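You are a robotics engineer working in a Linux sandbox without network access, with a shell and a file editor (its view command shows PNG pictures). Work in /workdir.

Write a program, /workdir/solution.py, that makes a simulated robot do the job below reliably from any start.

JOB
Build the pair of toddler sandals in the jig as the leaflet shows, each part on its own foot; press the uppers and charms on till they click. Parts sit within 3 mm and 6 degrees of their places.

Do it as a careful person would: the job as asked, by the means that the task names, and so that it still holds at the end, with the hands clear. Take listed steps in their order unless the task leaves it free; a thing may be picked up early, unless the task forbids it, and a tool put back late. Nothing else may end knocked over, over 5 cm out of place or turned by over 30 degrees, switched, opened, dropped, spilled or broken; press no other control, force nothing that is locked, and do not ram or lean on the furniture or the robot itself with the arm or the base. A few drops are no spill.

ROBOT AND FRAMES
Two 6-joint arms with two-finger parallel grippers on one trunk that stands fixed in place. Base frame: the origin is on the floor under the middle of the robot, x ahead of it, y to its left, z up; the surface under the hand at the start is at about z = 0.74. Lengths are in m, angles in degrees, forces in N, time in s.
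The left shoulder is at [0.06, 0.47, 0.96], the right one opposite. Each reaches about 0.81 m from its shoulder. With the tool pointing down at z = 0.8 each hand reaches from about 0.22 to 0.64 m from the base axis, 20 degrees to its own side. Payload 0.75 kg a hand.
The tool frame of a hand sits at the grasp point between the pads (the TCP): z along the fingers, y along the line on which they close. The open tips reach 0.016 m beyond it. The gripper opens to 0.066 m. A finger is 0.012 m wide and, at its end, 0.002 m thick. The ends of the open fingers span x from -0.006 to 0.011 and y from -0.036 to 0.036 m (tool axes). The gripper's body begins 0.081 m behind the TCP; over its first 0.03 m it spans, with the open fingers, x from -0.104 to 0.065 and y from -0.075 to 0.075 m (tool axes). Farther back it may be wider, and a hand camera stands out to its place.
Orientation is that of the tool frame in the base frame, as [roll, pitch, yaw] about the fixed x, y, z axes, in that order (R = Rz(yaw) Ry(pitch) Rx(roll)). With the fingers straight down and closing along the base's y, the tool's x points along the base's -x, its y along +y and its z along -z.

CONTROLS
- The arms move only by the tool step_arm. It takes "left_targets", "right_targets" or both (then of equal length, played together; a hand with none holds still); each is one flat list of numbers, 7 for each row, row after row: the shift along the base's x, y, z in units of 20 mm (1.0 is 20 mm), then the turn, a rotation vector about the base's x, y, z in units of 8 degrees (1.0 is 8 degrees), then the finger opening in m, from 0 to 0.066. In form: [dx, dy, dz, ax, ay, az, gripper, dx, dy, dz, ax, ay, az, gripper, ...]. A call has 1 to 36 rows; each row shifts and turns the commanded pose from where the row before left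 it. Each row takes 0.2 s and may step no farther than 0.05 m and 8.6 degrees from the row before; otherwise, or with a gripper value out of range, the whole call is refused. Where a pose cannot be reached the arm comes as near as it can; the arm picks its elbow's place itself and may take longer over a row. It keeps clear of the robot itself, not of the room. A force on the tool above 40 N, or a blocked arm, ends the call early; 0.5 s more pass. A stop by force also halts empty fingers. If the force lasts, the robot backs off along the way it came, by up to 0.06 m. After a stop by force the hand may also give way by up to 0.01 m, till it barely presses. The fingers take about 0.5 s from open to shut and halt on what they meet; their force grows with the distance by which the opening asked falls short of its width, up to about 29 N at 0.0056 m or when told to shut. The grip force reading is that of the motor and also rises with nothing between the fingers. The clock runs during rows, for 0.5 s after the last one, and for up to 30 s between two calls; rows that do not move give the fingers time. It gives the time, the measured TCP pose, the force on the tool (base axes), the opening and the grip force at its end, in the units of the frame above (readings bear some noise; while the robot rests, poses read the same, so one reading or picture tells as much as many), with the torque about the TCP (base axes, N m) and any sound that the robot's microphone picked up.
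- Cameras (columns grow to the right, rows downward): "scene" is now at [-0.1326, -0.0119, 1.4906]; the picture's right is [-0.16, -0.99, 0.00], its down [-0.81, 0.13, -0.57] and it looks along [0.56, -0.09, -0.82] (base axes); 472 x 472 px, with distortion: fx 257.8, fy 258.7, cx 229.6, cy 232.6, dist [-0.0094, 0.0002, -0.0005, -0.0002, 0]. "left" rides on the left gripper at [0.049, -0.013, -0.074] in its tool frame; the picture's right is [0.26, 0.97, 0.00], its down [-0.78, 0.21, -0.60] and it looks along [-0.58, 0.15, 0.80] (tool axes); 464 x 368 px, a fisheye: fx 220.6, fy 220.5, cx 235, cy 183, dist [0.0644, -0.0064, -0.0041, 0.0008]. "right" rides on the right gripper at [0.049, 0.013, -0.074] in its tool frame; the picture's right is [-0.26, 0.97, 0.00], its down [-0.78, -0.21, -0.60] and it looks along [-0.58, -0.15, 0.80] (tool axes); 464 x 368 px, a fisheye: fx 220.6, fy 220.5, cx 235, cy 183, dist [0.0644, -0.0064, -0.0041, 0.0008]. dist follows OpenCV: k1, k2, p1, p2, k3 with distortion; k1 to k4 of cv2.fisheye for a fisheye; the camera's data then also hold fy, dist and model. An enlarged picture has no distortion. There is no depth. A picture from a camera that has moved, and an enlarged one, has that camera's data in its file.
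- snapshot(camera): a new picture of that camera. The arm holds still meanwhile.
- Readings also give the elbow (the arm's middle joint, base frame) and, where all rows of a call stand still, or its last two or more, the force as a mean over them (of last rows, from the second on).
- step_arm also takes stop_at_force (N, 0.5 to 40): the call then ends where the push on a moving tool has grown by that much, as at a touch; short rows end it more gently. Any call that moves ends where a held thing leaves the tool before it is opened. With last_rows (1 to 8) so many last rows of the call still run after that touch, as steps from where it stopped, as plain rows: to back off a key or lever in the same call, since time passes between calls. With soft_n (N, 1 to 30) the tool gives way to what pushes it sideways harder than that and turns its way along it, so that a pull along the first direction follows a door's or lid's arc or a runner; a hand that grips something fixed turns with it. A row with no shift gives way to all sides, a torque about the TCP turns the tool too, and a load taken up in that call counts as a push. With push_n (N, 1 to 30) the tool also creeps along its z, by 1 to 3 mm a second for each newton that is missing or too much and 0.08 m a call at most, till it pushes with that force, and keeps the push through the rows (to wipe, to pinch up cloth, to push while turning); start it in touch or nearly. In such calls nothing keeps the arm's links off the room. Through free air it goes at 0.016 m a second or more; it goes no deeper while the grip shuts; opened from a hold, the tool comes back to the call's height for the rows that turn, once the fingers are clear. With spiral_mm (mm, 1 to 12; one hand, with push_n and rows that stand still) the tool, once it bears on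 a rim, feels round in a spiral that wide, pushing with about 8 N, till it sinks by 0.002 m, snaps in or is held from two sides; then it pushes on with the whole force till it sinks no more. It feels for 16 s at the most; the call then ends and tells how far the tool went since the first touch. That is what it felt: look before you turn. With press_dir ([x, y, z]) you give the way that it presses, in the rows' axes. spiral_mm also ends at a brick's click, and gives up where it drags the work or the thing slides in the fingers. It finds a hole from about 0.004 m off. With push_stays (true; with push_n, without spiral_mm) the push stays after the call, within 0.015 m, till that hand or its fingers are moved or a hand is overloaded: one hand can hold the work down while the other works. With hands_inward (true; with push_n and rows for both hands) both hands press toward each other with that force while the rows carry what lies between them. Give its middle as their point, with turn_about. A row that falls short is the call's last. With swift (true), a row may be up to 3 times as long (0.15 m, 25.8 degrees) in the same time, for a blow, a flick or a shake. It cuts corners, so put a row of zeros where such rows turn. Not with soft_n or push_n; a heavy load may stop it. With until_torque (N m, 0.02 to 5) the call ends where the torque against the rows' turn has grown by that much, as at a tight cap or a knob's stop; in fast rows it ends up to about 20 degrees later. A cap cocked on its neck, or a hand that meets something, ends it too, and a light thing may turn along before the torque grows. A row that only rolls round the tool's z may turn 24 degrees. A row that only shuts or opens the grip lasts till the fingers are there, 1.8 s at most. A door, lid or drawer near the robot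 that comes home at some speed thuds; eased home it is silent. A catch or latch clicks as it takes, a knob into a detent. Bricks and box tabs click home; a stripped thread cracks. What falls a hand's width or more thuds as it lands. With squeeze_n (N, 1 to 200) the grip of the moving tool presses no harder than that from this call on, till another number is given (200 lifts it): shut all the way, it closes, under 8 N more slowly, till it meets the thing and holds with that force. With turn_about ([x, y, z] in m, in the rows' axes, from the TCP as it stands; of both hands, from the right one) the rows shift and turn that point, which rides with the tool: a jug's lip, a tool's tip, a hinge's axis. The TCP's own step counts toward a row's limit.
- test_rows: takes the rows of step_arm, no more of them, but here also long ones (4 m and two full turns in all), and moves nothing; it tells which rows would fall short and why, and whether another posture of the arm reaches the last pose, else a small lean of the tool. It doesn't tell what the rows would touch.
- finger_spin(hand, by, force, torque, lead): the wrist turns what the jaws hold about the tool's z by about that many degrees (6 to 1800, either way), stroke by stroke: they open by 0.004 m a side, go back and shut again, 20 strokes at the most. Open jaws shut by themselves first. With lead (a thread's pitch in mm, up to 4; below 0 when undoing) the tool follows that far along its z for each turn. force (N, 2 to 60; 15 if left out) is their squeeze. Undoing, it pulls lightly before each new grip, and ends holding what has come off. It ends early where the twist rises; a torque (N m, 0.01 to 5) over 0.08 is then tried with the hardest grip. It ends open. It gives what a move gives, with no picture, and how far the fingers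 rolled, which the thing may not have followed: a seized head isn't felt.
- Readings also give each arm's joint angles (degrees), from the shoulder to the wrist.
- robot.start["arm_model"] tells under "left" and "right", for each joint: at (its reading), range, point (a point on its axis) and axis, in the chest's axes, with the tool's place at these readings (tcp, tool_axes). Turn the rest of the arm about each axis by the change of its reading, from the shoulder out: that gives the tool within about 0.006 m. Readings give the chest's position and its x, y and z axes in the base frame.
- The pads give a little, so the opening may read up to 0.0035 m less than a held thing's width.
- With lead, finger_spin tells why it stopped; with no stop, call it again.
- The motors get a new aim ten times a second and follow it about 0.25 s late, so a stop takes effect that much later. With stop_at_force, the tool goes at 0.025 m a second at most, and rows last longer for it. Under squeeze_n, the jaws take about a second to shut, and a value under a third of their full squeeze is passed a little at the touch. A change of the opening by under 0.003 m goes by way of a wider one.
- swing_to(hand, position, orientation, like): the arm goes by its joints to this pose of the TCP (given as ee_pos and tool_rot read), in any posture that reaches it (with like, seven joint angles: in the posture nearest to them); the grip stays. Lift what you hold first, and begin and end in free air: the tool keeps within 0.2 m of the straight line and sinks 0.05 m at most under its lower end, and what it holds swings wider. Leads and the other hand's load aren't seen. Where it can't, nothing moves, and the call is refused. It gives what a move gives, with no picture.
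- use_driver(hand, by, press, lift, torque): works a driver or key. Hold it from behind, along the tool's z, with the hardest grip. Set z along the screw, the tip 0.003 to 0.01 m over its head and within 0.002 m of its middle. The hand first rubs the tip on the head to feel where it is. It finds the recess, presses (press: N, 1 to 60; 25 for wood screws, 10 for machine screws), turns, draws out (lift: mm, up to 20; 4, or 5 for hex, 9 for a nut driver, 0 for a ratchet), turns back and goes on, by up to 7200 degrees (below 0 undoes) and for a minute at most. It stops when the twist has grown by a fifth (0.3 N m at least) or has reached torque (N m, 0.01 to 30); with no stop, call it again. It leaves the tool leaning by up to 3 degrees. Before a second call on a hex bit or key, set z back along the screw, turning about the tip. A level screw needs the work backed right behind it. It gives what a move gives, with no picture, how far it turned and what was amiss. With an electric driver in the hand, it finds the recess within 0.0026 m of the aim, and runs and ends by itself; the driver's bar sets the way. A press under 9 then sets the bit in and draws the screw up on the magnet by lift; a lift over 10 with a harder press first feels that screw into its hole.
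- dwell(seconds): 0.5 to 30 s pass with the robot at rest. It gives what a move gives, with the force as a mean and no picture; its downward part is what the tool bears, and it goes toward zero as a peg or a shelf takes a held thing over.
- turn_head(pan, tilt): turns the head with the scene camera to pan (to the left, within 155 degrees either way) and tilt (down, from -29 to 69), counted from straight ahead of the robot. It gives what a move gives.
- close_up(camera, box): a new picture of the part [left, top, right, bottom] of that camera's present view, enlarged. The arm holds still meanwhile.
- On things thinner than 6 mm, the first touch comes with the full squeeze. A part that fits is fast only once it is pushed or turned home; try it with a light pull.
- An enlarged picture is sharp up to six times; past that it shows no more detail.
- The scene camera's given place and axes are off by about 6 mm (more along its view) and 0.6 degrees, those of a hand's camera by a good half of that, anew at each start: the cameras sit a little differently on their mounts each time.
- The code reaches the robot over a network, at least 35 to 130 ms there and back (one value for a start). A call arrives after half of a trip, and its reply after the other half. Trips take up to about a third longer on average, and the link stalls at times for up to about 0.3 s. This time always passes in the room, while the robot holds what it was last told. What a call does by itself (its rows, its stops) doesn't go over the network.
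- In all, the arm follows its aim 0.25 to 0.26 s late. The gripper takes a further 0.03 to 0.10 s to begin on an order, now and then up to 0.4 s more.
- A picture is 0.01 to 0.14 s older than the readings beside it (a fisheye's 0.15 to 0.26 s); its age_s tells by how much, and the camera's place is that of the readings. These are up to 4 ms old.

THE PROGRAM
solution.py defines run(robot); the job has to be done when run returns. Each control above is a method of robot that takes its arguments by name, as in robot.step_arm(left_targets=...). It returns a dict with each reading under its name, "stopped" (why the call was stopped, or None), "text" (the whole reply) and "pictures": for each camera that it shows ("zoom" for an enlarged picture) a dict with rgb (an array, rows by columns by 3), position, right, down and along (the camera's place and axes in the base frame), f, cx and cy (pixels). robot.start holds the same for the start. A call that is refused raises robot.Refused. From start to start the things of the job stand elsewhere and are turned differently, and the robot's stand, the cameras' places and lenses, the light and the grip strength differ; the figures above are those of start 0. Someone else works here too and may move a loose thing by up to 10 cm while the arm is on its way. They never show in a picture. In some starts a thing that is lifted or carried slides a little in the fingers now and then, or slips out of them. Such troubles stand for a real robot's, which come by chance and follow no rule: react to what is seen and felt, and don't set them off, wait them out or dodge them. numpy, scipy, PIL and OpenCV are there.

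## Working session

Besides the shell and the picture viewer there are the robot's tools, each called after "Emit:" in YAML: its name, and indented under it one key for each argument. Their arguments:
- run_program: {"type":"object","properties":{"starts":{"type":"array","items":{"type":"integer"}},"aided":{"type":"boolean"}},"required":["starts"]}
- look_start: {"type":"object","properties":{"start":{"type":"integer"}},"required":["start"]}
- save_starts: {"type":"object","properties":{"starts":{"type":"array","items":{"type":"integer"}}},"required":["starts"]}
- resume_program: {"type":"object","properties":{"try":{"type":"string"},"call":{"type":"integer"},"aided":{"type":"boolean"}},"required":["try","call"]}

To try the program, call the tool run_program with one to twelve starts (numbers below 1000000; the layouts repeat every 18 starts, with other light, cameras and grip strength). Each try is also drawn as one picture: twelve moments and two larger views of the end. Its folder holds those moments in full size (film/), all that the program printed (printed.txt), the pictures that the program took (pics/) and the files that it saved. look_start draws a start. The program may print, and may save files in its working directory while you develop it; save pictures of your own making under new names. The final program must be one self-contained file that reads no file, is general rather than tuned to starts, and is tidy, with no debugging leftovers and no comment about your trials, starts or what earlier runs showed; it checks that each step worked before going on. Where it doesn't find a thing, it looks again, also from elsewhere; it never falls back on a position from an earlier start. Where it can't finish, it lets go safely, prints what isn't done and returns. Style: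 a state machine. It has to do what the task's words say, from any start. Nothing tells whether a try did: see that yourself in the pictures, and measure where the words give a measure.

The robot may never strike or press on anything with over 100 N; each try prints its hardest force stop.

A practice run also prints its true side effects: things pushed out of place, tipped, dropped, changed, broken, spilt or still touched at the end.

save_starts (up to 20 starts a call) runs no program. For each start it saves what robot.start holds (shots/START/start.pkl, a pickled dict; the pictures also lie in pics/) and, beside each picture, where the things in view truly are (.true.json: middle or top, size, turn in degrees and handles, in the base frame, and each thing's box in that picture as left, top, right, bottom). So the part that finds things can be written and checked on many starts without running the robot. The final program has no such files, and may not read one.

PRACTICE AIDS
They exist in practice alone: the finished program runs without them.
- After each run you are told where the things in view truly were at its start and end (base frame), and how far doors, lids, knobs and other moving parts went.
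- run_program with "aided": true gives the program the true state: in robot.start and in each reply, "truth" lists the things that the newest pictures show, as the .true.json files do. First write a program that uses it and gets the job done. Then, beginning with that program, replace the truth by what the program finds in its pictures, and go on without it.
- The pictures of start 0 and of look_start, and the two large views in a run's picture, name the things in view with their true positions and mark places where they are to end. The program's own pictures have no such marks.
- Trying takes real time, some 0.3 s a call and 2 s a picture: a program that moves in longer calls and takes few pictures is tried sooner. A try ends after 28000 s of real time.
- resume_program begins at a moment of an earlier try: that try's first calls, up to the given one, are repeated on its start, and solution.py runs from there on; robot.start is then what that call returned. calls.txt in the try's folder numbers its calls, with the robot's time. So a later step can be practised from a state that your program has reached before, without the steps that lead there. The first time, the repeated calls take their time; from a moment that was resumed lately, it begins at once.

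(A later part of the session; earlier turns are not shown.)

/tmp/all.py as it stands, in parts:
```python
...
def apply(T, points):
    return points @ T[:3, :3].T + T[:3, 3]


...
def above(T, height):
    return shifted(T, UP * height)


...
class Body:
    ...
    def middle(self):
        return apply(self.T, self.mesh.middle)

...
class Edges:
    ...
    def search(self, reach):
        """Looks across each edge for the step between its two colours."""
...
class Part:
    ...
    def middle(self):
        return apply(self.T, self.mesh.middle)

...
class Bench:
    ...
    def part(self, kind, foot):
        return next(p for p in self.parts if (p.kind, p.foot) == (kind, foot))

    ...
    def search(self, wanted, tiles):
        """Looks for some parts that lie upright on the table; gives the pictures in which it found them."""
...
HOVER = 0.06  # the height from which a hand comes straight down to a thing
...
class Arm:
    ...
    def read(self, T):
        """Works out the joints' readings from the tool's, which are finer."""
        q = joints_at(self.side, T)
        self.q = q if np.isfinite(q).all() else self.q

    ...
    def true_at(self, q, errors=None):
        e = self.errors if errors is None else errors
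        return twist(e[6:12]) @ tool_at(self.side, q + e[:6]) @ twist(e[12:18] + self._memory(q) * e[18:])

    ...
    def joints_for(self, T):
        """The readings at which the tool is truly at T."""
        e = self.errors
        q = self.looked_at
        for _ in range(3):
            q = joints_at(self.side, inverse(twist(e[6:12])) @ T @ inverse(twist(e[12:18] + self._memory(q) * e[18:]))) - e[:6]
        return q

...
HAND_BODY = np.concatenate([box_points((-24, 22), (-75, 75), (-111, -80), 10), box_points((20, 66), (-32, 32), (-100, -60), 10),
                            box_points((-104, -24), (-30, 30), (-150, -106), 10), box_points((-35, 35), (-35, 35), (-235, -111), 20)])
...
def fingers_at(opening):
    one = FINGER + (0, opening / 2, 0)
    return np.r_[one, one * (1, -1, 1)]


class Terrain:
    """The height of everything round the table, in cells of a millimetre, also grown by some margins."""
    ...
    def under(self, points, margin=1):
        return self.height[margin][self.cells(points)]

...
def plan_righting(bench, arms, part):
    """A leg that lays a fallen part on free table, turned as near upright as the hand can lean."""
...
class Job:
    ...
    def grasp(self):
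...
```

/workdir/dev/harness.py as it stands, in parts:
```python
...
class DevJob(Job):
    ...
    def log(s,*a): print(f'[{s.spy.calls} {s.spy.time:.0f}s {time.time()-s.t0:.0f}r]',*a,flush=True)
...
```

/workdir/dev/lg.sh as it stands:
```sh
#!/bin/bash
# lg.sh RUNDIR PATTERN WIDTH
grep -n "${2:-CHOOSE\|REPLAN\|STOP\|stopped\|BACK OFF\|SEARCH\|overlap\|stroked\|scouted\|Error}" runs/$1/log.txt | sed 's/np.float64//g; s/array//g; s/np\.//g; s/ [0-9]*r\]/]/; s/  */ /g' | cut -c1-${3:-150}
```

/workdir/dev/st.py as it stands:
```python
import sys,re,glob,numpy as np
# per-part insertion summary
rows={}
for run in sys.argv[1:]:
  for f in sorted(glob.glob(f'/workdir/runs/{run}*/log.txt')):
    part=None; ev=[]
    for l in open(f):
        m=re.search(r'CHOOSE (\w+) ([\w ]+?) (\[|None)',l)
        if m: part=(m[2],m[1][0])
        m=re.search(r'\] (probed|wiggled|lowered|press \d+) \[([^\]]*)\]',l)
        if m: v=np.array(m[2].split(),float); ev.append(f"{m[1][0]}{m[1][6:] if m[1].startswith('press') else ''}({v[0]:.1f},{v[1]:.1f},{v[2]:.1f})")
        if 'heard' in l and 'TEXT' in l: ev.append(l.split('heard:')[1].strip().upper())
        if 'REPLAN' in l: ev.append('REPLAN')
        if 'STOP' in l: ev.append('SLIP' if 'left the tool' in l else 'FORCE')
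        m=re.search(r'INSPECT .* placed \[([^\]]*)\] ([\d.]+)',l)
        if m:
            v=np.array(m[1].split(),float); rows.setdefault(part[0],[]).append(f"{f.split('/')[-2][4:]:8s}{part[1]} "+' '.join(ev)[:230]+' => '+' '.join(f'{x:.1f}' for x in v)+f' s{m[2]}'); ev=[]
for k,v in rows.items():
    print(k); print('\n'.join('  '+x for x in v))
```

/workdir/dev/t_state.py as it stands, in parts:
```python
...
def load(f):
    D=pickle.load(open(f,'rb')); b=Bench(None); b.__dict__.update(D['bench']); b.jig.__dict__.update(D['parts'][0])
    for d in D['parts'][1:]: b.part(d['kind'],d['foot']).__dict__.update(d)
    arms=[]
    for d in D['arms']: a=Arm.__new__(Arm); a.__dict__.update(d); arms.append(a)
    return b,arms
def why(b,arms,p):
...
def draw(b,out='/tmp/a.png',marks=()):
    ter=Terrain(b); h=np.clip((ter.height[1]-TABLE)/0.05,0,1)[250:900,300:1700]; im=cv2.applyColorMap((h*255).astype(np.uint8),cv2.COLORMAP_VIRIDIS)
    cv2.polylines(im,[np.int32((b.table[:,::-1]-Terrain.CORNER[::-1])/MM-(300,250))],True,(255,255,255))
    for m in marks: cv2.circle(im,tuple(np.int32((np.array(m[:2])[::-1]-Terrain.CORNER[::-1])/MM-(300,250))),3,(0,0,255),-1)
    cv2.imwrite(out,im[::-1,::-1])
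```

```bash
cd /workdir && for r in 19 51 53 29; do echo == $r; dev/lg.sh 031_start$r "REPLAN\|STOP\|BACK OFF\|SEARCH\|overlap\|Error\|CLEAR\|righting\|None\|pop" 170 | head -32; done; python3 dev/st.py 031 | tail -40
```

```text
== 19
131: [204] STOP stopped in row 16 (left hand): the held thing left the tool; the commanded pose is now the measured one
139:[210 378s] overlap 0.96 0.4 [-0.73 0.68 0. ] yaw 28.8 0.33 4.031992281019958 true-est [-4.78 3.15 5.16] yaw 4.7 tilt 29
150:[223 411s] overlap 1.0 0.33 [-0.69 0.72 0. ] yaw 8.2 0.33 3.54027181099896 true-est [-3.5 3.02 5.16] yaw -1.5 tilt 25
161:[235 442s] overlap 0.85 0.0 [0. 0. 0.] yaw 5.7 0.7 1.0528493436931352 true-est [-3.3 0.99 0.15] yaw 2.5 tilt 0
172:[247 472s] overlap 0.92 0.0 [0. 0. 0.] yaw 4.3 0.84 1.1073635486564655 true-est [-3.19 0.94 0.15] yaw -0.6 tilt 0
193: [270] STOP stopped in row 10 (right hand): the held thing left the tool; the commanded pose is now the measured one
201:[276 530s] overlap 0.88 0.33 [ 0.91 0.42 -0. ] yaw 3.1 0.34 3.0909837746320767 true-est [0.29 2.03 5.16] yaw -0.2 tilt 22
212:[290 565s] overlap 1.0 0.0 [0. 0. 0.] yaw -2.2 0.44 1.3824866612139057 true-est [-0.13 2. 4.16] yaw 0.5 tilt 17
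244:[320 624s] overlap 1.0 0.0 [0. 0. 0.] yaw 0.4 0.66 0.7265753005589494 true-est [-2.36 2.48 0.14] yaw -0.5 tilt 0
278:[353 693s] overlap 1.0 0.0 [0. 0. 0.] yaw -0.7 0.61 0.7713051780228939 true-est [-1.44 1.53 0.15] yaw -0.4 tilt 0
279:[353 693s] CHOOSE left footbed None
296:[368 721s] SEARCH missing []
349: [433] STOP stopped in row 9 (right hand): the held thing left the tool; the commanded pose is now the measured one
360:[449 866s] SEARCH missing ['left toe cap']
364:[452 875s] CHOOSE left toe cap None
374:[466 881s] SEARCH missing ['left toe cap']
378:[469 889s] CHOOSE left toe cap None
388:[483 895s] SEARCH missing ['left toe cap']
392:[486 903s] CHOOSE left toe cap None
402:[500 909s] SEARCH missing ['left toe cap']
406:[503 917s] CHOOSE left toe cap None
416:[517 923s] SEARCH missing ['left toe cap']
420:[520 931s] CHOOSE left toe cap None
430:[534 937s] SEARCH missing ['left toe cap']
434:[537 946s] CHOOSE left toe cap None
444:[551 952s] SEARCH missing ['left toe cap']
448:[554 961s] CHOOSE left toe cap None
458:[568 967s] SEARCH missing ['left toe cap']
462:[571 976s] CHOOSE left toe cap None
472:[584 982s] SEARCH missing ['left toe cap']
476:[587 991s] CHOOSE left toe cap None
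486:[601 997s] SEARCH missing ['left toe cap']
== 51
9:[53 60s] CHOOSE left outsole None
10:[53 60s] CLEAR right heel cup ['righting', 'left', 0, 0, ([0.35, 0.03]), 0.0491]
45:[75 103s] SEARCH missing []
46:[75 103s] CHOOSE left outsole None
71:[89 128s] SEARCH missing []
72:[89 128s] CHOOSE left outsole None
73:[89 128s] CLEAR right strap ['righting', 'right', 0, 0, ([ 0.36, -0.54]), 0.0589]
109:[110 163s] SEARCH missing []
110:[110 163s] CHOOSE left outsole None
111:[110 163s] CLEAR left midsole ['righting', 'right', 0, 0, ([ 0.56, -0.48]), 0.0481]
135:[121 180s] SEARCH missing []
136:[121 180s] CHOOSE left outsole None
137:[121 180s] CLEAR right midsole ['righting', 'left', 0, 0, ([0.55, 0.3 ]), 0.0481]
171:[141 216s] SEARCH missing []
172:[141 216s] CHOOSE left outsole None
197:[156 244s] SEARCH missing []
223:[183 305s] REPLAN [('right', 33, 0.0, [0.47, 0.04], 48), ('right', 33, 0.4, [0.43, -0.54], 48), ('right', 0, 1.3, [0.43, -0.54], 48), ('right', 0, 1.5, [0.51, -0.1], 
355:[343 615s] overlap 1.0 0.0 [0. 0. 0.] yaw -2.5 0.68 0.8958656759750215 true-est [ 0.41 -2.76 0.14] yaw -0.6 tilt 0
393:[379 692s] overlap 1.0 0.0 [0. 0. 0.] yaw -1.5 0.67 0.7080705783188302 true-est [-1. -3.33 0.17] yaw -1.0 tilt 0
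426:[410 754s] overlap 1.0 0.0 [0. 0. 0.] yaw 2.8 0.62 0.5237071530163784 true-est [ 0.9 -2.72 0.14] yaw 1.2 tilt 0
478:[463 858s] overlap 1.0 0.0 [0. 0. 0.] yaw -0.8 0.72 0.1989695337927369 true-est [ 0.23 -1.83 0.15] yaw -0.8 tilt 0
547: [546] STOP stopped in row 10 (right hand): the held thing left the tool; the commanded pose is now the measured one
558:[554 1033s] SEARCH missing ['left toe cap']
562:[557 1038s] CHOOSE left toe cap ['righting', 'right', 92, 50, ([ 0.55, -0.55]), 0.0607]
579:[574 1075s] CHOOSE left toe cap ['righting', 'right', 90, 6, ([ 0.55, -0.34]), 0.0609]
584:[576 1082s] CHOOSE left toe cap ['righting', 'right', 94, 16, ([ 0.55, -0.54]), 0.0608]
790:[839 1639s] REPLAN [('left', 42, 0.0, [0.64, 0.21], 20), ('left', 42, 2.9, [0.52, -0.1], 20)]
796: [851] TEXT heard: snap, pop
859: [940] TEXT heard: pop
== 53
31:[59 74s] SEARCH missing []
204:[263 474s] overlap 1.0 0.0 [0. 0. 0.] yaw 1.3 0.65 0.5182183876972071 true-est [-8.84 -5.29 0.15] yaw 0.6 tilt 0
239:[301 545s] REPLAN [('right', 34, 0.0, [0.39, -0.02], 27), ('right', 34, 0.4, [0.46, -0.32], 27), ('right', 34, 0.5, [0.46, -0.32], 27), ('right', 34, 2.5, [0.6, -0.06
279:[342 628s] overlap 1.0 0.0 [0. 0. 0.] yaw 3.5 0.65 0.7172840826926574 true-est [-9.17 -6.44 0.16] yaw 1.5 tilt 0
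316:[375 693s] overlap 1.0 0.0 [0. 0. 0.] yaw 0.6 0.59 0.9229721967306406 true-est [-8.75 -5.24 0.14] yaw -0.3 tilt 0
349:[408 763s] overlap 1.0 0.0 [0. 0. 0.] yaw -1.5 0.75 0.7383143964929518 true-est [-9.1 -5.24 0.16] yaw -0.1 tilt 0
391:[472 899s] BACK OFF 1
== 29
92: [152] STOP stopped in row 9 (left hand): the held thing left the tool; the commanded pose is now the measured one
110:[160 268s] SEARCH missing []
180:[241 434s] overlap 1.0 0.0 [0. 0. 0.] yaw 0.9 0.86 0.3861626522717061 true-est [9.4 1.89 0.15] yaw 1.7 tilt 0
201: [268] STOP stopped in row 4 (right hand): the held thing left the tool; the commanded pose is now the measured one
209:[274 502s] overlap 1.0 0.0 [0. 0. 0.] yaw 4.2 0.83 0.42880070936694137 true-est [10.6 3.05 0.16] yaw 5.7 tilt 0
260:[325 597s] overlap 1.0 0.0 [0. 0. 0.] yaw 1.3 0.66 0.8495792110531579 true-est [10.87 1.32 0.14] yaw 1.3 tilt 0
297:[359 665s] overlap 1.0 0.0 [0. 0. 0.] yaw 2.8 0.79 0.5880852540801046 true-est [10.48 1.56 0.13] yaw 2.3 tilt 0
298:[359 665s] CHOOSE left footbed None
315:[374 693s] SEARCH missing []
600: [733] TEXT heard: pop
633: [772] TEXT heard: snap, pop
  start53 l p(1.2,-1.1,0.5) w(-1.1,1.4,-7.3) p(0.1,1.4,-8.5) l(0.8,0.4,1.2) p6(0.9,0.2,0.8) => -0.9 -0.4 1.3 0.1 -0.1 -0.5 s0.97
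  start53 r p(0.4,0.1,0.4) w(0.1,0.0,0.1) p(0.8,0.6,0.6) w(-0.1,0.0,0.3) p(0.5,0.7,0.4) p(1.0,1.5,0.5) w(-1.8,1.8,-5.7) p(-0.7,2.4,-5.9) l(-0.1,2.0,1.8) p6(-0.6,1.8,0.8) => -0.6 -1.4 1.5 0.1 -0.1 0.2 s0.97
toe cap
  start29 l SNAP p(-0.1,0.5,-4.6) => 0.4 -1.3 1.6 -1.4 0.3 0.1 s0.87
  start29 r p(-0.7,1.0,-4.6) SNAP p5(-0.4,1.1,0.7) => 0.3 0.3 1.1 -0.1 -0.5 0.2 s0.8
  start51 l SLIP p(-0.5,-0.6,-4.3) SNAP p5(-0.4,-0.5,1.2) => 1.6 -0.8 1.6 0.6 0.1 0.2 s0.95
  start51 r p(1.0,1.0,-2.5) w(-1.2,0.3,-4.5) p(-1.1,0.1,-4.5) SNAP p5(-0.3,-0.0,0.9) => 0.6 -1.1 0.5 0.4 0.3 -0.1 s0.95
  start53 l p(2.6,-2.2,1.7) w(0.8,0.2,-3.3) p(1.3,-0.4,-3.0) SNAP p5(-0.2,0.1,1.9) => -0.2 -0.8 1.9 -1.2 0.7 0.0 s0.87
  start53 r p(-0.1,1.3,-4.8) SNAP p5(-0.1,1.8,0.4) => -0.2 0.0 0.7 -0.7 0.7 -0.1 s0.87
heel cup
  start29 l p(-0.1,-0.6,-2.3) w(-0.1,-0.3,-5.2) p(0.4,-0.7,-2.2) w(-0.5,-0.3,-4.2) p(1.1,-1.9,-3.2) SNAP p5(0.9,-1.1,0.8) => 2.5 0.0 0.7 0.1 -1.1 -0.7 s0.65
  start29 r p(-0.1,1.6,-3.7) SNAP p5(0.5,2.5,1.0) => -1.2 0.4 0.5 -0.2 -1.1 0.9 s0.64
  start51 l p(0.3,1.6,-0.3) w(0.0,-1.3,-4.6) SNAP p(0.0,-0.6,-6.1) => 0.9 -0.6 0.5 -0.2 0.2 0.1 s0.65
  start51 r p(0.3,0.9,-4.9) SNAP p5(0.7,1.5,1.0) => -1.1 -0.5 0.3 -0.8 -0.2 2.0 s0.61
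  start53 l p(0.6,-0.9,-4.4) SNAP p5(0.3,-0.5,0.9) => 1.2 -0.1 0.4 0.3 -0.5 0.5 s0.65
  start53 r p(0.3,2.2,-0.1) w(-0.9,1.9,-2.0) p(-0.2,2.4,-2.7) w(-0.2,2.3,-4.9) p(0.1,2.8,-5.2) SNAP p5(0.2,1.5,0.8) => -0.6 0.4 0.3 -0.3 -0.7 1.6 s0.63
strap
  start29 l p(0.3,0.1,-4.3) SNAP p5(0.6,0.1,1.1) => -0.1 -0.2 1.2 -0.6 0.6 0.3 s0.74
  start29 r p(0.7,1.2,-3.2) SNAP p5(0.5,1.7,0.8) => -0.3 -0.2 1.1 -0.8 0.4 0.2 s0.8
  start29 l SNAP => 0.4 -0.1 0.7 -0.6 0.3 -0.2 s0.72
  start51 l p(-0.3,0.2,-4.0) SNAP p5(0.0,-0.3,2.0) => 0.5 -0.8 1.3 -1.1 -0.3 0.3 s0.87
  start51 r p(0.2,0.3,-5.1) SNAP p5(0.6,0.6,0.9) => 0.1 -0.4 1.1 -0.7 -0.2 0.1 s0.86
  start53 l p(2.4,-0.8,-1.3) w(0.5,0.8,-4.2) p(1.5,0.4,-4.0) SNAP p5(0.3,0.1,1.1) => -0.7 -0.5 1.1 -0.7 0.6 0.2 s0.81
  start53 r p(0.8,1.9,-3.3) SNAP p5(0.5,2.5,0.9) => -0.5 0.4 1.1 -0.8 0.3 0.2 s0.85
clover
  start29 l p(1.7,-1.0,-4.7) SNAP p5(1.4,-0.9,-0.8) => 0.7 -0.4 0.4 -0.4 -3.8 0.6 s0.9
  start51 l SNAP p(0.3,0.2,-3.4) => -0.2 -0.3 0.1 -0.3 0.5 -0.1 s0.94
  start53 l p(2.5,-2.2,0.5) SNAP w(0.9,0.8,-4.7) => 0.3 0.3 0.0 -0.7 -3.0 -0.8 s0.91
star
  start29 l p(2.8,-3.2,-0.0) SNAP w(-0.3,0.0,-2.9) POP => 0.3 -0.4 1.4 0.8 -0.6 -0.0 s0.97
  start51 l REPLAN SNAP, POP p(0.9,-0.8,-1.7) p5(1.0,0.2,1.5) p10(1.1,0.2,1.3) p16(1.1,0.2,1.3) p22(1.0,0.3,1.0) SNAP => -0.1 0.3 1.4 -5.4 2.6 0.7 s0.98
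  start53 l p(3.1,-3.1,-0.4) SNAP w(-0.2,0.3,-4.0) => 0.9 0.9 1.2 3.2 -2.4 -0.3 s0.99
flower
  start29 r p(-0.7,-0.0,-4.4) SNAP, POP p5(-1.2,-0.4,-1.0) p10(-1.1,-0.4,-1.8) p16(-0.8,-0.7,-2.4) p22(-0.7,-0.9,-3.4) SNAP => -0.2 -0.4 -2.0 0.2 -0.2 -2.7 s0.93
  start51 r p(0.4,0.4,-6.5) SNAP p5(0.7,-0.3,-2.5) => 0.3 -0.1 -2.1 -0.4 0.1 0.3 s0.99
  start53 r SNAP p(-0.8,0.0,-5.8) => 0.6 -1.0 -2.1 -0.2 0.2 -0.5 s0.98
heart
  start29 r p(-0.4,0.2,-2.4) SNAP w(-0.6,0.3,-4.6) => 0.3 0.7 0.2 0.3 1.2 0.1 s0.94
  start51 r p(-0.3,0.1,-4.1) SNAP p5(0.6,0.3,0.2) POP SNAP => 0.1 0.7 0.2 0.8 -2.4 -0.2 s0.93
  start53 r SNAP p(-0.9,0.4,-4.0) => 0.7 0.4 0.1 -0.2 1.6 -0.1 s0.9
```

```bash
cd /workdir && cat > /tmp/t3.py <<'EOF'
import glob,re,collections
n=collections.Counter(); 
for f in sorted(glob.glob('/workdir/runs/0[23]*/log.txt')):
    L=open(f).read().split('\n'); part=None; last=''; g=0; tg=0
    for i,l in enumerate(L):
        m=re.search(r'CHOOSE (\w+ [\w ]+?) (\[|None)',l)
        if m: part=m.group(1)
        if 'gripped' in l: g+=1; n[part.split(' ',1)[1] if part else None]+=1; tg=int(re.match(r'\[(\d+)',l).group(1)); gl=l
        if 'STOP' in l and 'left the tool' in l:
            c=int(re.search(r'\[(\d+)\]',l).group(1))
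            print(f.split('/')[-2],part,'grip#',g,'calls after grip',c-tg,re.search(r'row \d+',l).group(0),gl.split('gripped')[1],'|',last[:70])
        if l.startswith('['): last=re.sub(r'^\[.*?\] ','',l)
print(n)
EOF
python3 /tmp/t3.py; sed -n 536,600p runs/031_start51/log.txt | grep -v refresh | cut -c1-220
```

```text
020_start7 left heel cushion grip# 8 calls after grip 5 row 7  0.022 0.0236 28.1 | REPLAN [('right', 22, 0.0, [0.32, -0.27], 22), ('right', 22, 0.2, [0.3
020_start7 left clover grip# 22 calls after grip 177 row 11  0.0183 0.0189 28.0 | look#125 right blur 2.7 d [0. 0. 0. 0. 0. 0.] 
024_start11 left ball cushion grip# 18 calls after grip 2 row 8  0.0273 0.0278 22.0 | gripped 0.0273 0.0278 22.0
025_start15 right heel cushion grip# 11 calls after grip 14 row 5  0.0235 0.0247 28.8 | wiggled [0.85 1.76 0.63] [ 3.3  3.  -0.1] False
026_start1 right outsole grip# 1 calls after grip 4 row 10  0.0483 0.0482 31.3 | look#6 right blur 3.7 d [ 0.19  0.29  0.71 -0.02 -0.28 -0.22] Ljig:0.9
026_start1 right toe cap grip# 11 calls after grip 2 row 7  0.0606 0.0611 31.4 | gripped 0.0606 0.0611 31.4
026_start16 left heel cup grip# 8 calls after grip 55 row 1  0.0486 0.0492 32.6 | at grasp [-1.26  0.51 -0.81 -0.14 -0.32  0.16] [-4.3  4.   0.1]
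028_start37 right outsole grip# 2 calls after grip 1 row 10  0.0486 0.0482 23.8 | gripped 0.0486 0.0482 23.8
029_start12 None grip# 0 calls after grip 315 row 2  0.0173 0.0181 28.7 | look#35 right blur 2.1 d [-0.16 -0.52  0.04 -0.05  0.08 -0.  ] Routs:0
029_start12 None grip# 0 calls after grip 530 row 1  0.0173 0.0181 28.7 | look#62 right blur 2.6 d [-0.   -0.42 -0.13 -0.02  0.08  0.03] Routs:1
029_start37 None grip# 0 calls after grip 121 row 1  0.0173 0.0181 28.7 | look#13 left blur 2.4 d [ 0.18 -0.15  0.41 -0.04 -0.07 -0.02] Ljig:0.2
029_start37 None grip# 0 calls after grip 254 row 2  0.0173 0.0181 28.7 | look#28 left blur 2.6 d [-0.14 -0.51 -0.15  0.15  0.07 -0.06] Ljig:0.6
030_start30 left heel cup grip# 21 calls after grip 1 row 10  0.0485 0.0492 20.3 | gripped 0.0485 0.0492 20.3
030_start35 right outsole grip# 5 calls after grip 1 row 8  0.0492 0.0482 25.5 | gripped 0.0492 0.0482 25.5
030_start35 left midsole grip# 7 calls after grip 2 row 11  0.0477 0.0479 25.1 | gripped 0.0477 0.0479 25.1
031_start19 left ball cushion grip# 7 calls after grip 2 row 16  0.0263 0.0274 31.1 | gripped 0.0263 0.0274 31.1
031_start19 right ball cushion grip# 8 calls after grip 5 row 10  0.0263 0.0274 31.7 | look#44 right blur 2.7 d [ 0.05 -0.32  0.72 -0.01 -0.43 -0.13] Ljig:0.
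031_start19 left toe cap grip# 13 calls after grip 1 row 9  0.0605 0.0611 32.6 | gripped 0.0605 0.0611 32.6
031_start29 right midsole grip# 5 calls after grip 1 row 9  0.0476 0.0479 23.5 | gripped 0.0476 0.0479 23.5
031_start29 right ball cushion grip# 9 calls after grip 14 row 4  0.0265 0.0274 23.1 | look#44 right blur 1.5 d [ 0.   -0.19 -0.24 -0.1   0.07 -0.02] Ljig:0.
031_start51 left toe cap grip# 19 calls after grip 1 row 10  0.0601 0.0611 33.1 | gripped 0.0601 0.0611 33.1
Counter({'midsole': 94, 'toe cap': 92, 'outsole': 81, 'heel cup': 77, 'strap': 69, 'ball cushion': 66, 'heel cushion': 59, 'flower': 49, 'footbed': 47, 'star': 26, 'heart': 24, 'clover': 23})
[535 1000s 1412r] CHOOSE left toe cap [('right', 30, 2.7, [0.37, -0.43], 61), ('right', 30, 1.1, [0.56, -0.1], 61)]
[537 1008s 1419r] examine left toe cap {'left toe cap': (np.float64(1.25), False, 0), 'right toe cap': (np.float64(0.78), False, 0)} [ 0.97  0.68  0.   -0.   -0.    0.41]
[537 1008s 1419r] look#96 right blur 2.6 d [ 0.16 -0.61 -0.09  0.15 -0.15 -0.01] Lheel:0.76/103 Rstra:0.82/110 Lclov:0.79/19 Rhear:0.96/24
      focus 1.00/117 moved [-0.13  0.05  0.    0.    0.    0.01] true-est [-1.12 -1.96 -0.5 ] yaw -0.3 tilt 0
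[539 1012s 1423r] look#97 right blur 2.2 d [-0.15 -0.3   0.07  0.04 -0.05  0.01] Lheel:0.84/128 Rstra:0.84/116 Lclov:0.59/22 Rhear:0.92/13
      focus 0.98/166 moved [0.14 0.07 0.   0.   0.   0.01] true-est [-1.27 -1.94 -0.5 ] yaw -0.3 tilt 0
      settle [2.41 2.05 1.54]
      settle [2.8  1.47]
[544 1022s 1428r] at grasp 0.2 [ 1.31 -0.07  0.53 -0.12  0.22 -0.39] [-0.4  0.5 -0.7]
[545 1024s 1430r] gripped 0.0601 0.0611 33.1
NEW KEYS {'stopped in row 10 (right hand)': 'the held thing left the tool; the commanded pose is now the measured one'}
   [546] STOP stopped in row 10 (right hand): the held thing left the tool; the commanded pose is now the measured one
stopped: stopped in row 10 (right hand): the held thing left the tool; the commanded pose is now the measured one
[554 1033s 1442r] SEARCH missing ['left toe cap']
[554 1033s 1442r] SCOUT left toe cap [ 0.35 -0.47  0.76] 3
[556 1038s 1447r] look#98 right blur 2.6 d [ 0.1   0.6  -0.21 -0.08  0.05 -0.08] Lheel:0.73/79 Rstra:0.84/75 Lclov:1.00/19 Rhear:0.88/17
[557 1038s 1449r] scouted [ 0.35 -0.47  0.76] (np.float64(0.86), np.float64(0.67), np.True_, 92, array([ 0.35, -0.47,  0.76])) true-est [-1.23 -0.53  0.13] yaw -1.0 tilt 90
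[557 1038s 1450r] CHOOSE left toe cap ['righting', 'right', 92, 50, array([ 0.55, -0.55]), 0.0607]
[559 1044s 1457r] examine left toe cap {'left toe cap': (np.float64(0.83), np.True_, 91)} [-0.25  0.73  0.26 -0.8   0.34 -0.72]
[559 1044s 1457r] look#99 right blur 2.6 d [-0.53  0.25 -0.4   0.1   0.05  0.03] Lheel:0.79/118 Rstra:0.62/53
      focus 0.67/98 moved [ 0.09 -0.36  0.22  0.07 -0.05 -0.3 ] true-est [-0.94 -0.25 -0.46] yaw -0.3 tilt 90
[561 1048s 1462r] look#100 right blur 2.0 d [-0.02 -0.13  0.4   0.03 -0.05 -0.01] Lheel:0.88/95 Rstra:0.00/19
      focus 0.59/148 moved [ 0.08 -0.63 -0.11 -1.38  0.18  0.35] true-est [-1.26 -0.36 -0.25] yaw -0.9 tilt 90
      settle [2.24 1.03]
      settle [0.84]
[564 1054s 1466r] at grasp 0.6 [ 0.58  0.43 -0.62 -0.02  0.28  0.01] [ 0.2  0.5 -1.2]
[565 1056s 1467r] gripped 0.0597 0.0607 32.6
[568 1065s 1479r] look#101 right blur 2.9 d [ 2.36 -0.    0.6   0.25  0.58 -0.45] Ljig:0.49/41
      held 0.43/191 moved [ 0.08 -1.64  1.48 -2.94 -0.53  2.28] true-est [-1.1  -2.27 -0.11] yaw -0.3 tilt 50
[570 1071s 1485r] set down [ 0.55 -0.97  0.04] [ 2.4 -0.9 -1.4]
[574 1075s 1491r] examine left toe cap {'left toe cap': (np.float64(0.59), np.True_, 90)} [-2.15 -3.98  4.91 40.1   1.3   2.95]
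[574 1075s 1491r] look#102 right blur 2.6 d [ 0.29 -0.15  0.44 -0.09  0.28  0.13] Ljig:0.47/38
      focus 0.54/455 moved [ 0.11 -0.64 -0.15  0.16 -0.52 -0.07] true-est [-0.25  0.76  1.55] yaw -0.6 tilt 90
[574 1075s 1491r] INSPECT left toe cap loose [-2.02 -4.37  4.38 40.27  0.83  2.7 ] 0.54 False 0
[574 1075s 1492r] CHOOSE left toe cap ['righting', 'right', 90, 6, array([ 0.55, -0.34]), 0.0609]
[574 1075s 1492r] travel right 16 room -0.022 0 0
[576 1082s 1499r] examine left toe cap {'left toe cap': (np.float64(0.94), np.True_, 94)} [ -9.7    2.01 -12.17   3.55  -4.97  -0.57]
[576 1082s 1499r] look#103 right blur 2.9 d [-0.4  -0.23  0.19  0.01 -0.02 -0.02] Rstra:0.59/87
      focus 0.79/122 moved [ 0.02 -0.14 -0.14 -0.24  0.07 -0.14] true-est [-2.78 -3.29  0.61] yaw 0.2 tilt 90
[576 1082s 1500r] CHOOSE left toe cap ['righting', 'right', 94, 16, array([ 0.55, -0.54]), 0.0608]
[576 1082s 1500r] travel right 12 room -0.1 0 0.02
[578 1089s 1505r] look#104 right blur 2.6 d [-0.55 -0.24  0.2   0.06 -0.11  0.07] Rstra:0.75/51
      focus 0.81/67 moved [ 0.28  0.17 -0.87 -0.44  1.69  0.5 ] true-est [-1.66 -2.98  0.27] yaw -2.1 tilt 90
[580 1092s 1508r] look#105 right blur 2.4 d [ 0.04  0.03 -0.1  -0.01  0.01 -0.02] 
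      focus 0.80/95 moved [ 0.09 -0.43 -0.32 -0.42 -2.72 -0.18] true-est [-2.01 -2.2   0.54] yaw 0.9 tilt 90
      settle [1.71 0.34]
      settle [1.59 0.43]
[584 1100s 1513r] at grasp -0.2 [-0.14 -0.4   0.13  0.13  0.01 -0.01] [ 1.8  0.3 -0.3]
[585 1102s 1515r] gripped 0.0601 0.0608 32.9
[588 1109s 1529r] look#106 right blur 2.8 d [0. 0. 0. 0. 0. 0.] 
      held 0.68/107 moved [-1.26 -2.77 -0.08 -3.1  -0.47  4.18] true-est [-2.42 -1.9  -1.13] yaw 0.6 tilt 10
[590 1115s 1536r] set down [-0.43 -0.41  1.62] [ 0.4  0.4 -1.3]
[594 1119s 1544r] examine left toe cap {'left toe cap': (np.float64(0.73), np.False_, 0)} [ -1.67  -5.75  -4.28 -15.4   -1.93  -8.21]
[594 1119s 1544r] look#107 right blur 2.8 d [ 0.51  0.23  0.42 -0.04 -0.11 -0.  ] 
      focus 0.66/394 moved [-0.05  0.61  0.    0.    0.   -0.05] true-est [-3.8  -1.77 -0.49] yaw 0.3 tilt 0
[594 1119s 1544r] INSPECT left toe cap loose [ -1.63  -5.16  -4.44 -15.4   -1.93  -8.26] 0.66 False 0
```

```bash
cd /workdir && cat > /tmp/t4.py <<'EOF'
exec(open('/workdir/dev/t_state.py').read())
for f in ('0574','0576'):
    b,arms=load(f'/workdir/runs/031_start51/states/{f}.pkl')
    p=b.part('toe cap','L'); leg=plan_righting(b,arms,p); print(leg.route, p.middle(), b.leaflet)
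    arm=leg.arm; T=above(p.T@leg.grasp.T,HOVER); ter=Terrain(b)
    s,e=arm.q,arm.joints_for(T); print(s,e)
    hand=np.r_[HAND_BODY,fingers_at(0.066)[::5]]
    for sh in np.linspace(0,1,11):
        t=arm.true_at(s+sh*(e-s)); pts=apply(t,hand); h=pts[:,2]-ter.under(pts,12); k=h.argmin()
        print(round(sh,1),t[:3,3],t[:3,2],round(h[k],3),hand[k],pts[k])
b,arms=load('/workdir/runs/031_start51/states/0053.pkl')
p=b.part('outsole','L'); print(why(b,arms,p)[:300]); draw(b)
EOF
python3 /tmp/t4.py; sed -n 9,260p runs/031_start51/log.txt | grep -v "refresh\|settle\|look#\|focus\|held" | cut -c1-240 | head -70
```

```text
['righting', 'right', 90, 6, array([ 0.55, -0.34]), 0.0609] [ 0.56 -0.53  0.76] [[ 0.66  0.06]
 [ 0.67 -0.36]]
[ -22.4    35.29   94.26   44.8    55.17 -112.49] [  6.    58.53  50.4  -36.77  99.07 128.5 ]
0.0 [ 0.54 -0.55  0.82] [ 0.34  0.52 -0.78] 0.033 [0.01 0.03 0.02] [ 0.52 -0.53  0.8 ]
0.1 [ 0.54 -0.53  0.81] [ 0.21  0.52 -0.83] 0.009 [ 0.01 -0.03  0.02] [ 0.56 -0.55  0.79]
0.2 [ 0.54 -0.52  0.8 ] [ 0.08  0.49 -0.87] -0.005 [ 0.01 -0.04  0.02] [ 0.55 -0.55  0.77]
0.3 [ 0.53 -0.52  0.8 ] [-0.05  0.42 -0.91] -0.013 [ 0.01 -0.04  0.02] [ 0.53 -0.54  0.77]
0.4 [ 0.53 -0.52  0.79] [-0.15  0.32 -0.94] 0.023 [-0.   -0.04  0.02] [ 0.52 -0.55  0.76]
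0.5 [ 0.53 -0.52  0.79] [-0.25  0.19 -0.95] 0.026 [-0.   -0.04  0.02] [ 0.51 -0.55  0.77]
0.6 [ 0.53 -0.52  0.78] [-0.31  0.04 -0.95] 0.023 [-0.    0.03  0.02] [ 0.54 -0.5   0.76]
0.7 [ 0.53 -0.53  0.79] [-0.36 -0.11 -0.93] -0.014 [-0.    0.03  0.02] [ 0.55 -0.51  0.76]
0.8 [ 0.54 -0.53  0.79] [-0.38 -0.27 -0.89] -0.014 [0.   0.04 0.02] [ 0.56 -0.53  0.76]
0.9 [ 0.55 -0.54  0.81] [-0.38 -0.42 -0.82] 0.001 [0.01 0.03 0.02] [ 0.57 -0.54  0.78]
1.0 [ 0.56 -0.54  0.82] [-0.37 -0.56 -0.74] 0.028 [ 0.01 -0.03  0.02] [ 0.52 -0.52  0.8 ]
['righting', 'right', 94, 16, array([ 0.55, -0.54]), 0.0608] [ 0.56 -0.54  0.76] [[ 0.66  0.06]
 [ 0.67 -0.36]]
[  5.97  58.    50.56 -36.89  99.32 127.95] [  2.83  58.15  48.99 -31.69  97.28 -49.65]
0.0 [ 0.56 -0.54  0.82] [-0.37 -0.56 -0.74] 0.032 [0.01 0.03 0.02] [ 0.58 -0.56  0.81]
0.1 [ 0.56 -0.54  0.82] [-0.37 -0.55 -0.75] 0.025 [0.01 0.03 0.02] [ 0.58 -0.55  0.8 ]
0.2 [ 0.56 -0.54  0.82] [-0.37 -0.54 -0.76] 0.019 [0.01 0.03 0.02] [ 0.58 -0.54  0.79]
0.3 [ 0.56 -0.54  0.82] [-0.37 -0.53 -0.76] 0.015 [0.01 0.03 0.02] [ 0.57 -0.53  0.79]
0.4 [ 0.56 -0.54  0.82] [-0.37 -0.52 -0.77] 0.015 [0.01 0.03 0.02] [ 0.57 -0.53  0.79]
0.5 [ 0.56 -0.54  0.82] [-0.37 -0.51 -0.78] 0.014 [-0.    0.03  0.02] [ 0.57 -0.53  0.79]
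0.6 [ 0.56 -0.54  0.82] [-0.37 -0.5  -0.78] 0.015 [-0.    0.03  0.02] [ 0.56 -0.52  0.79]
0.7 [ 0.56 -0.55  0.82] [-0.37 -0.49 -0.79] 0.018 [-0.    0.03  0.02] [ 0.55 -0.52  0.79]
0.8 [ 0.56 -0.55  0.82] [-0.37 -0.48 -0.8 ] 0.022 [-0.    0.03  0.02] [ 0.54 -0.53  0.8 ]
0.9 [ 0.56 -0.55  0.82] [-0.36 -0.47 -0.8 ] 0.023 [-0.    0.03  0.02] [ 0.53 -0.53  0.8 ]
1.0 [ 0.56 -0.55  0.82] [-0.36 -0.46 -0.81] 0.028 [-0.    0.03  0.02] [ 0.53 -0.54  0.81]
left outsole [0.51 0.02] 107 src left [0, 0, 0] src right [0, 0, 0] dst left [0, 0, 0] dst right [45, 45, 33] rests 173 mid [[0.29, -0.03], [0.29, -0.01], [0.3, -0.03], [0.3, -0.02], [0.31, -0.02], [0.31, -0.01], [0.41, 0.07], [0.42, 0.08], [0.42, 0.1], [0.43, 0.06], [0.43, 0.07], [0.43, 0.08], [0.4
[53 60s 113r] CHOOSE left outsole None
[53 60s 114r] CLEAR right heel cup ['righting', 'left', 0, 0, array([0.35, 0.03]), 0.0491]
[56 71s 123r] examine right heel cup {'right heel cup': (np.float64(0.84), False, 0), 'left heel cup': (np.float64(0.73), False, 0)} [-0.3  -0.32  0.   -0.   -0.   -0.67]
[60 80s 128r] at grasp -0.3 [0.64 0.47 0.31 0.07 0.   0.02] [-0.4 -0.2  0.1]
[61 81s 129r] gripped 0.0491 0.0491 33.0
[66 94s 144r] set down [ 1.24 -1.25  1.14] [ 2.8 -4.1  1. ]
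[70 98s 199r] INSPECT right heel cup loose [ 0.13 -2.41 -0.   -0.   -0.    0.61] 0.73 False 0
[75 103s 206r] SEARCH missing []
[75 103s 206r] CHOOSE left outsole None
[81 117s 218r] stroke [ 1.  -0.5  5.9] [1.68 0.04 1.21]
[82 122s 222r] stroked [ 3.6 -1.8  3.8] [-29.45  19.25   1.11] 0.30983395247639833 0.0
[89 128s 233r] SEARCH missing []
[89 128s 233r] CHOOSE left outsole None
[89 128s 235r] CLEAR right strap ['righting', 'right', 0, 0, array([ 0.36, -0.54]), 0.0589]
[91 135s 240r] examine right strap {'right strap': (np.float64(1.06), False, 0), 'left strap': (np.float64(0.77), False, 0)} [ 0.72 -1.41  0.    0.    0.    0.47]
[95 143s 247r] at grasp 0.0 [-0.24 -1.03 -0.02  0.1  -0.01 -0.09] [ 1.3 -1.2 -0.8]
[96 144s 249r] gripped 0.0585 0.0589 32.7
[101 156s 263r] set down [-0.06 -0.27  0.1 ] [-1.8 -0.6  3.7]
[105 159s 269r] INSPECT right strap loose [-0.25  0.21  0.    0.   -0.    0.02] 0.88 False 0
[110 163s 275r] SEARCH missing []
[110 163s 275r] CHOOSE left outsole None
[110 163s 278r] CLEAR left midsole ['righting', 'right', 0, 0, array([ 0.56, -0.48]), 0.0481]
[121 180s 297r] SEARCH missing []
[121 180s 297r] CHOOSE left outsole None
[121 180s 300r] CLEAR right midsole ['righting', 'left', 0, 0, array([0.55, 0.3 ]), 0.0481]
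[126 194s 311r] at grasp 0.1 [-0.43 -0.63 -0.11  0.08 -0.16  0.2 ] [-3.9  2.3  0.2]
[127 195s 312r] gripped 0.0476 0.0481 32.9
[132 208s 328r] set down [ 0.74 -0.14  2.3 ] [-4.8  1.1  0.3]
[136 212s 333r] INSPECT right midsole loose [-0.66 -1.07  0.    0.   -0.    0.1 ] 0.98 False 0
[141 216s 339r] SEARCH missing []
[141 216s 339r] CHOOSE left outsole None
[148 234s 354r] stroke [-1.6  1.2 10.3] [-0.65  0.98  1.09]
[149 238s 360r] stroked [ 3.2 -3.4  2.3] [-42.27  90.33   0.7 ] -0.30750378263003286 0.0
[156 244s 370r] SEARCH missing []
[156 244s 371r] CHOOSE left outsole [('left', 30, 0.4, [0.44, 0.13], 48), ('left', 30, 0.7, [0.47, 0.05], 48), ('right', 30, 0.7, [0.47, 0.05], 48), ('right', 30, 0.7, [0.51, -0.1], 48)]
[162 259s 384r] at grasp 0.2 [ 0.85 -0.97  0.23  0.1   0.03  0.09] [-1.7  0.7  0.3]
[163 260s 386r] gripped 0.048 0.0479 32.7
[168 274s 403r] set down [-0.21  0.16  1.  ] [-5.5  3.6  0. ]
[172 277s 409r] INSPECT left outsole loose [ 0.2  -0.34 -0.   -0.    0.   -0.18] 0.94 False 0
[172 277s 409r] CHOOSE left outsole [('right', 30, 0.7, [0.47, 0.04], 48), ('right', 30, 0.7, [0.51, -0.1], 48)]
[179 294s 424r] at grasp 0.6 [ 0.02  0.22 -0.67  0.02 -0.2  -0.27] [-3.8 -4.1  0.9]
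[180 296s 425r] gripped 0.0484 0.0482 33.1
[183 305s 437r] REPLAN [('right', 33, 0.0, [0.47, 0.04], 48), ('right', 33, 0.4, [0.43, -0.54], 48), ('right', 0, 1.3, [0.43, -0.54], 48), ('right', 0, 1.5, [0.51, -0.1], 48)]
[187 317s 451r] set down [-1.13  0.12 -0.46] [-1.9  0.4 -0.2]
[191 320s 457r] INSPECT left outsole loose [-0.62 -0.68 -0.   -0.    0.   -0.39] 0.73 False 0
[191 320s 457r] CHOOSE left outsole [('right', 0, 1.3, [0.43, -0.54], 48), ('right', 0, 1.5, [0.51, -0.1], 48)]
[196 330s 468r] at grasp -1.1 [-0.88 -0.14  1.1  -0.18 -0.15  0.05] [ 0.3  0.1 -1.3]
[197 332s 469r] gripped 0.048 0.0482 33.1
[209 356s 502r] probed [ 0.26  0.66 -5.11] [ 1.2  0.1 -1.7] False
[210 358s 504r] lowered [0.29 0.81 0.66] [ 3.1  3.6 -1.5]
[211 359s 506r] press 6 [ 0.01  0.7  -0.02] [0.2 0.5 7.7]
[216 364s 514r] INSPECT left outsole placed [ 0.03 -0.3   0.12  0.21 -0.56 -0.05] 0.95 False 0
[216 364s 515r] CHOOSE right outsole [('right', 22, 0.7, [0.67, -0.56], 48), ('right', 22, 0.7, [0.51, -0.21], 48)]
[221 377s 527r] at grasp -0.2 [-0.28 -0.61  0.12  0.09 -0.11 -0.21] [-1.6  0.9 -0.1]
[222 378s 528r] gripped 0.0484 0.0482 33.0
```

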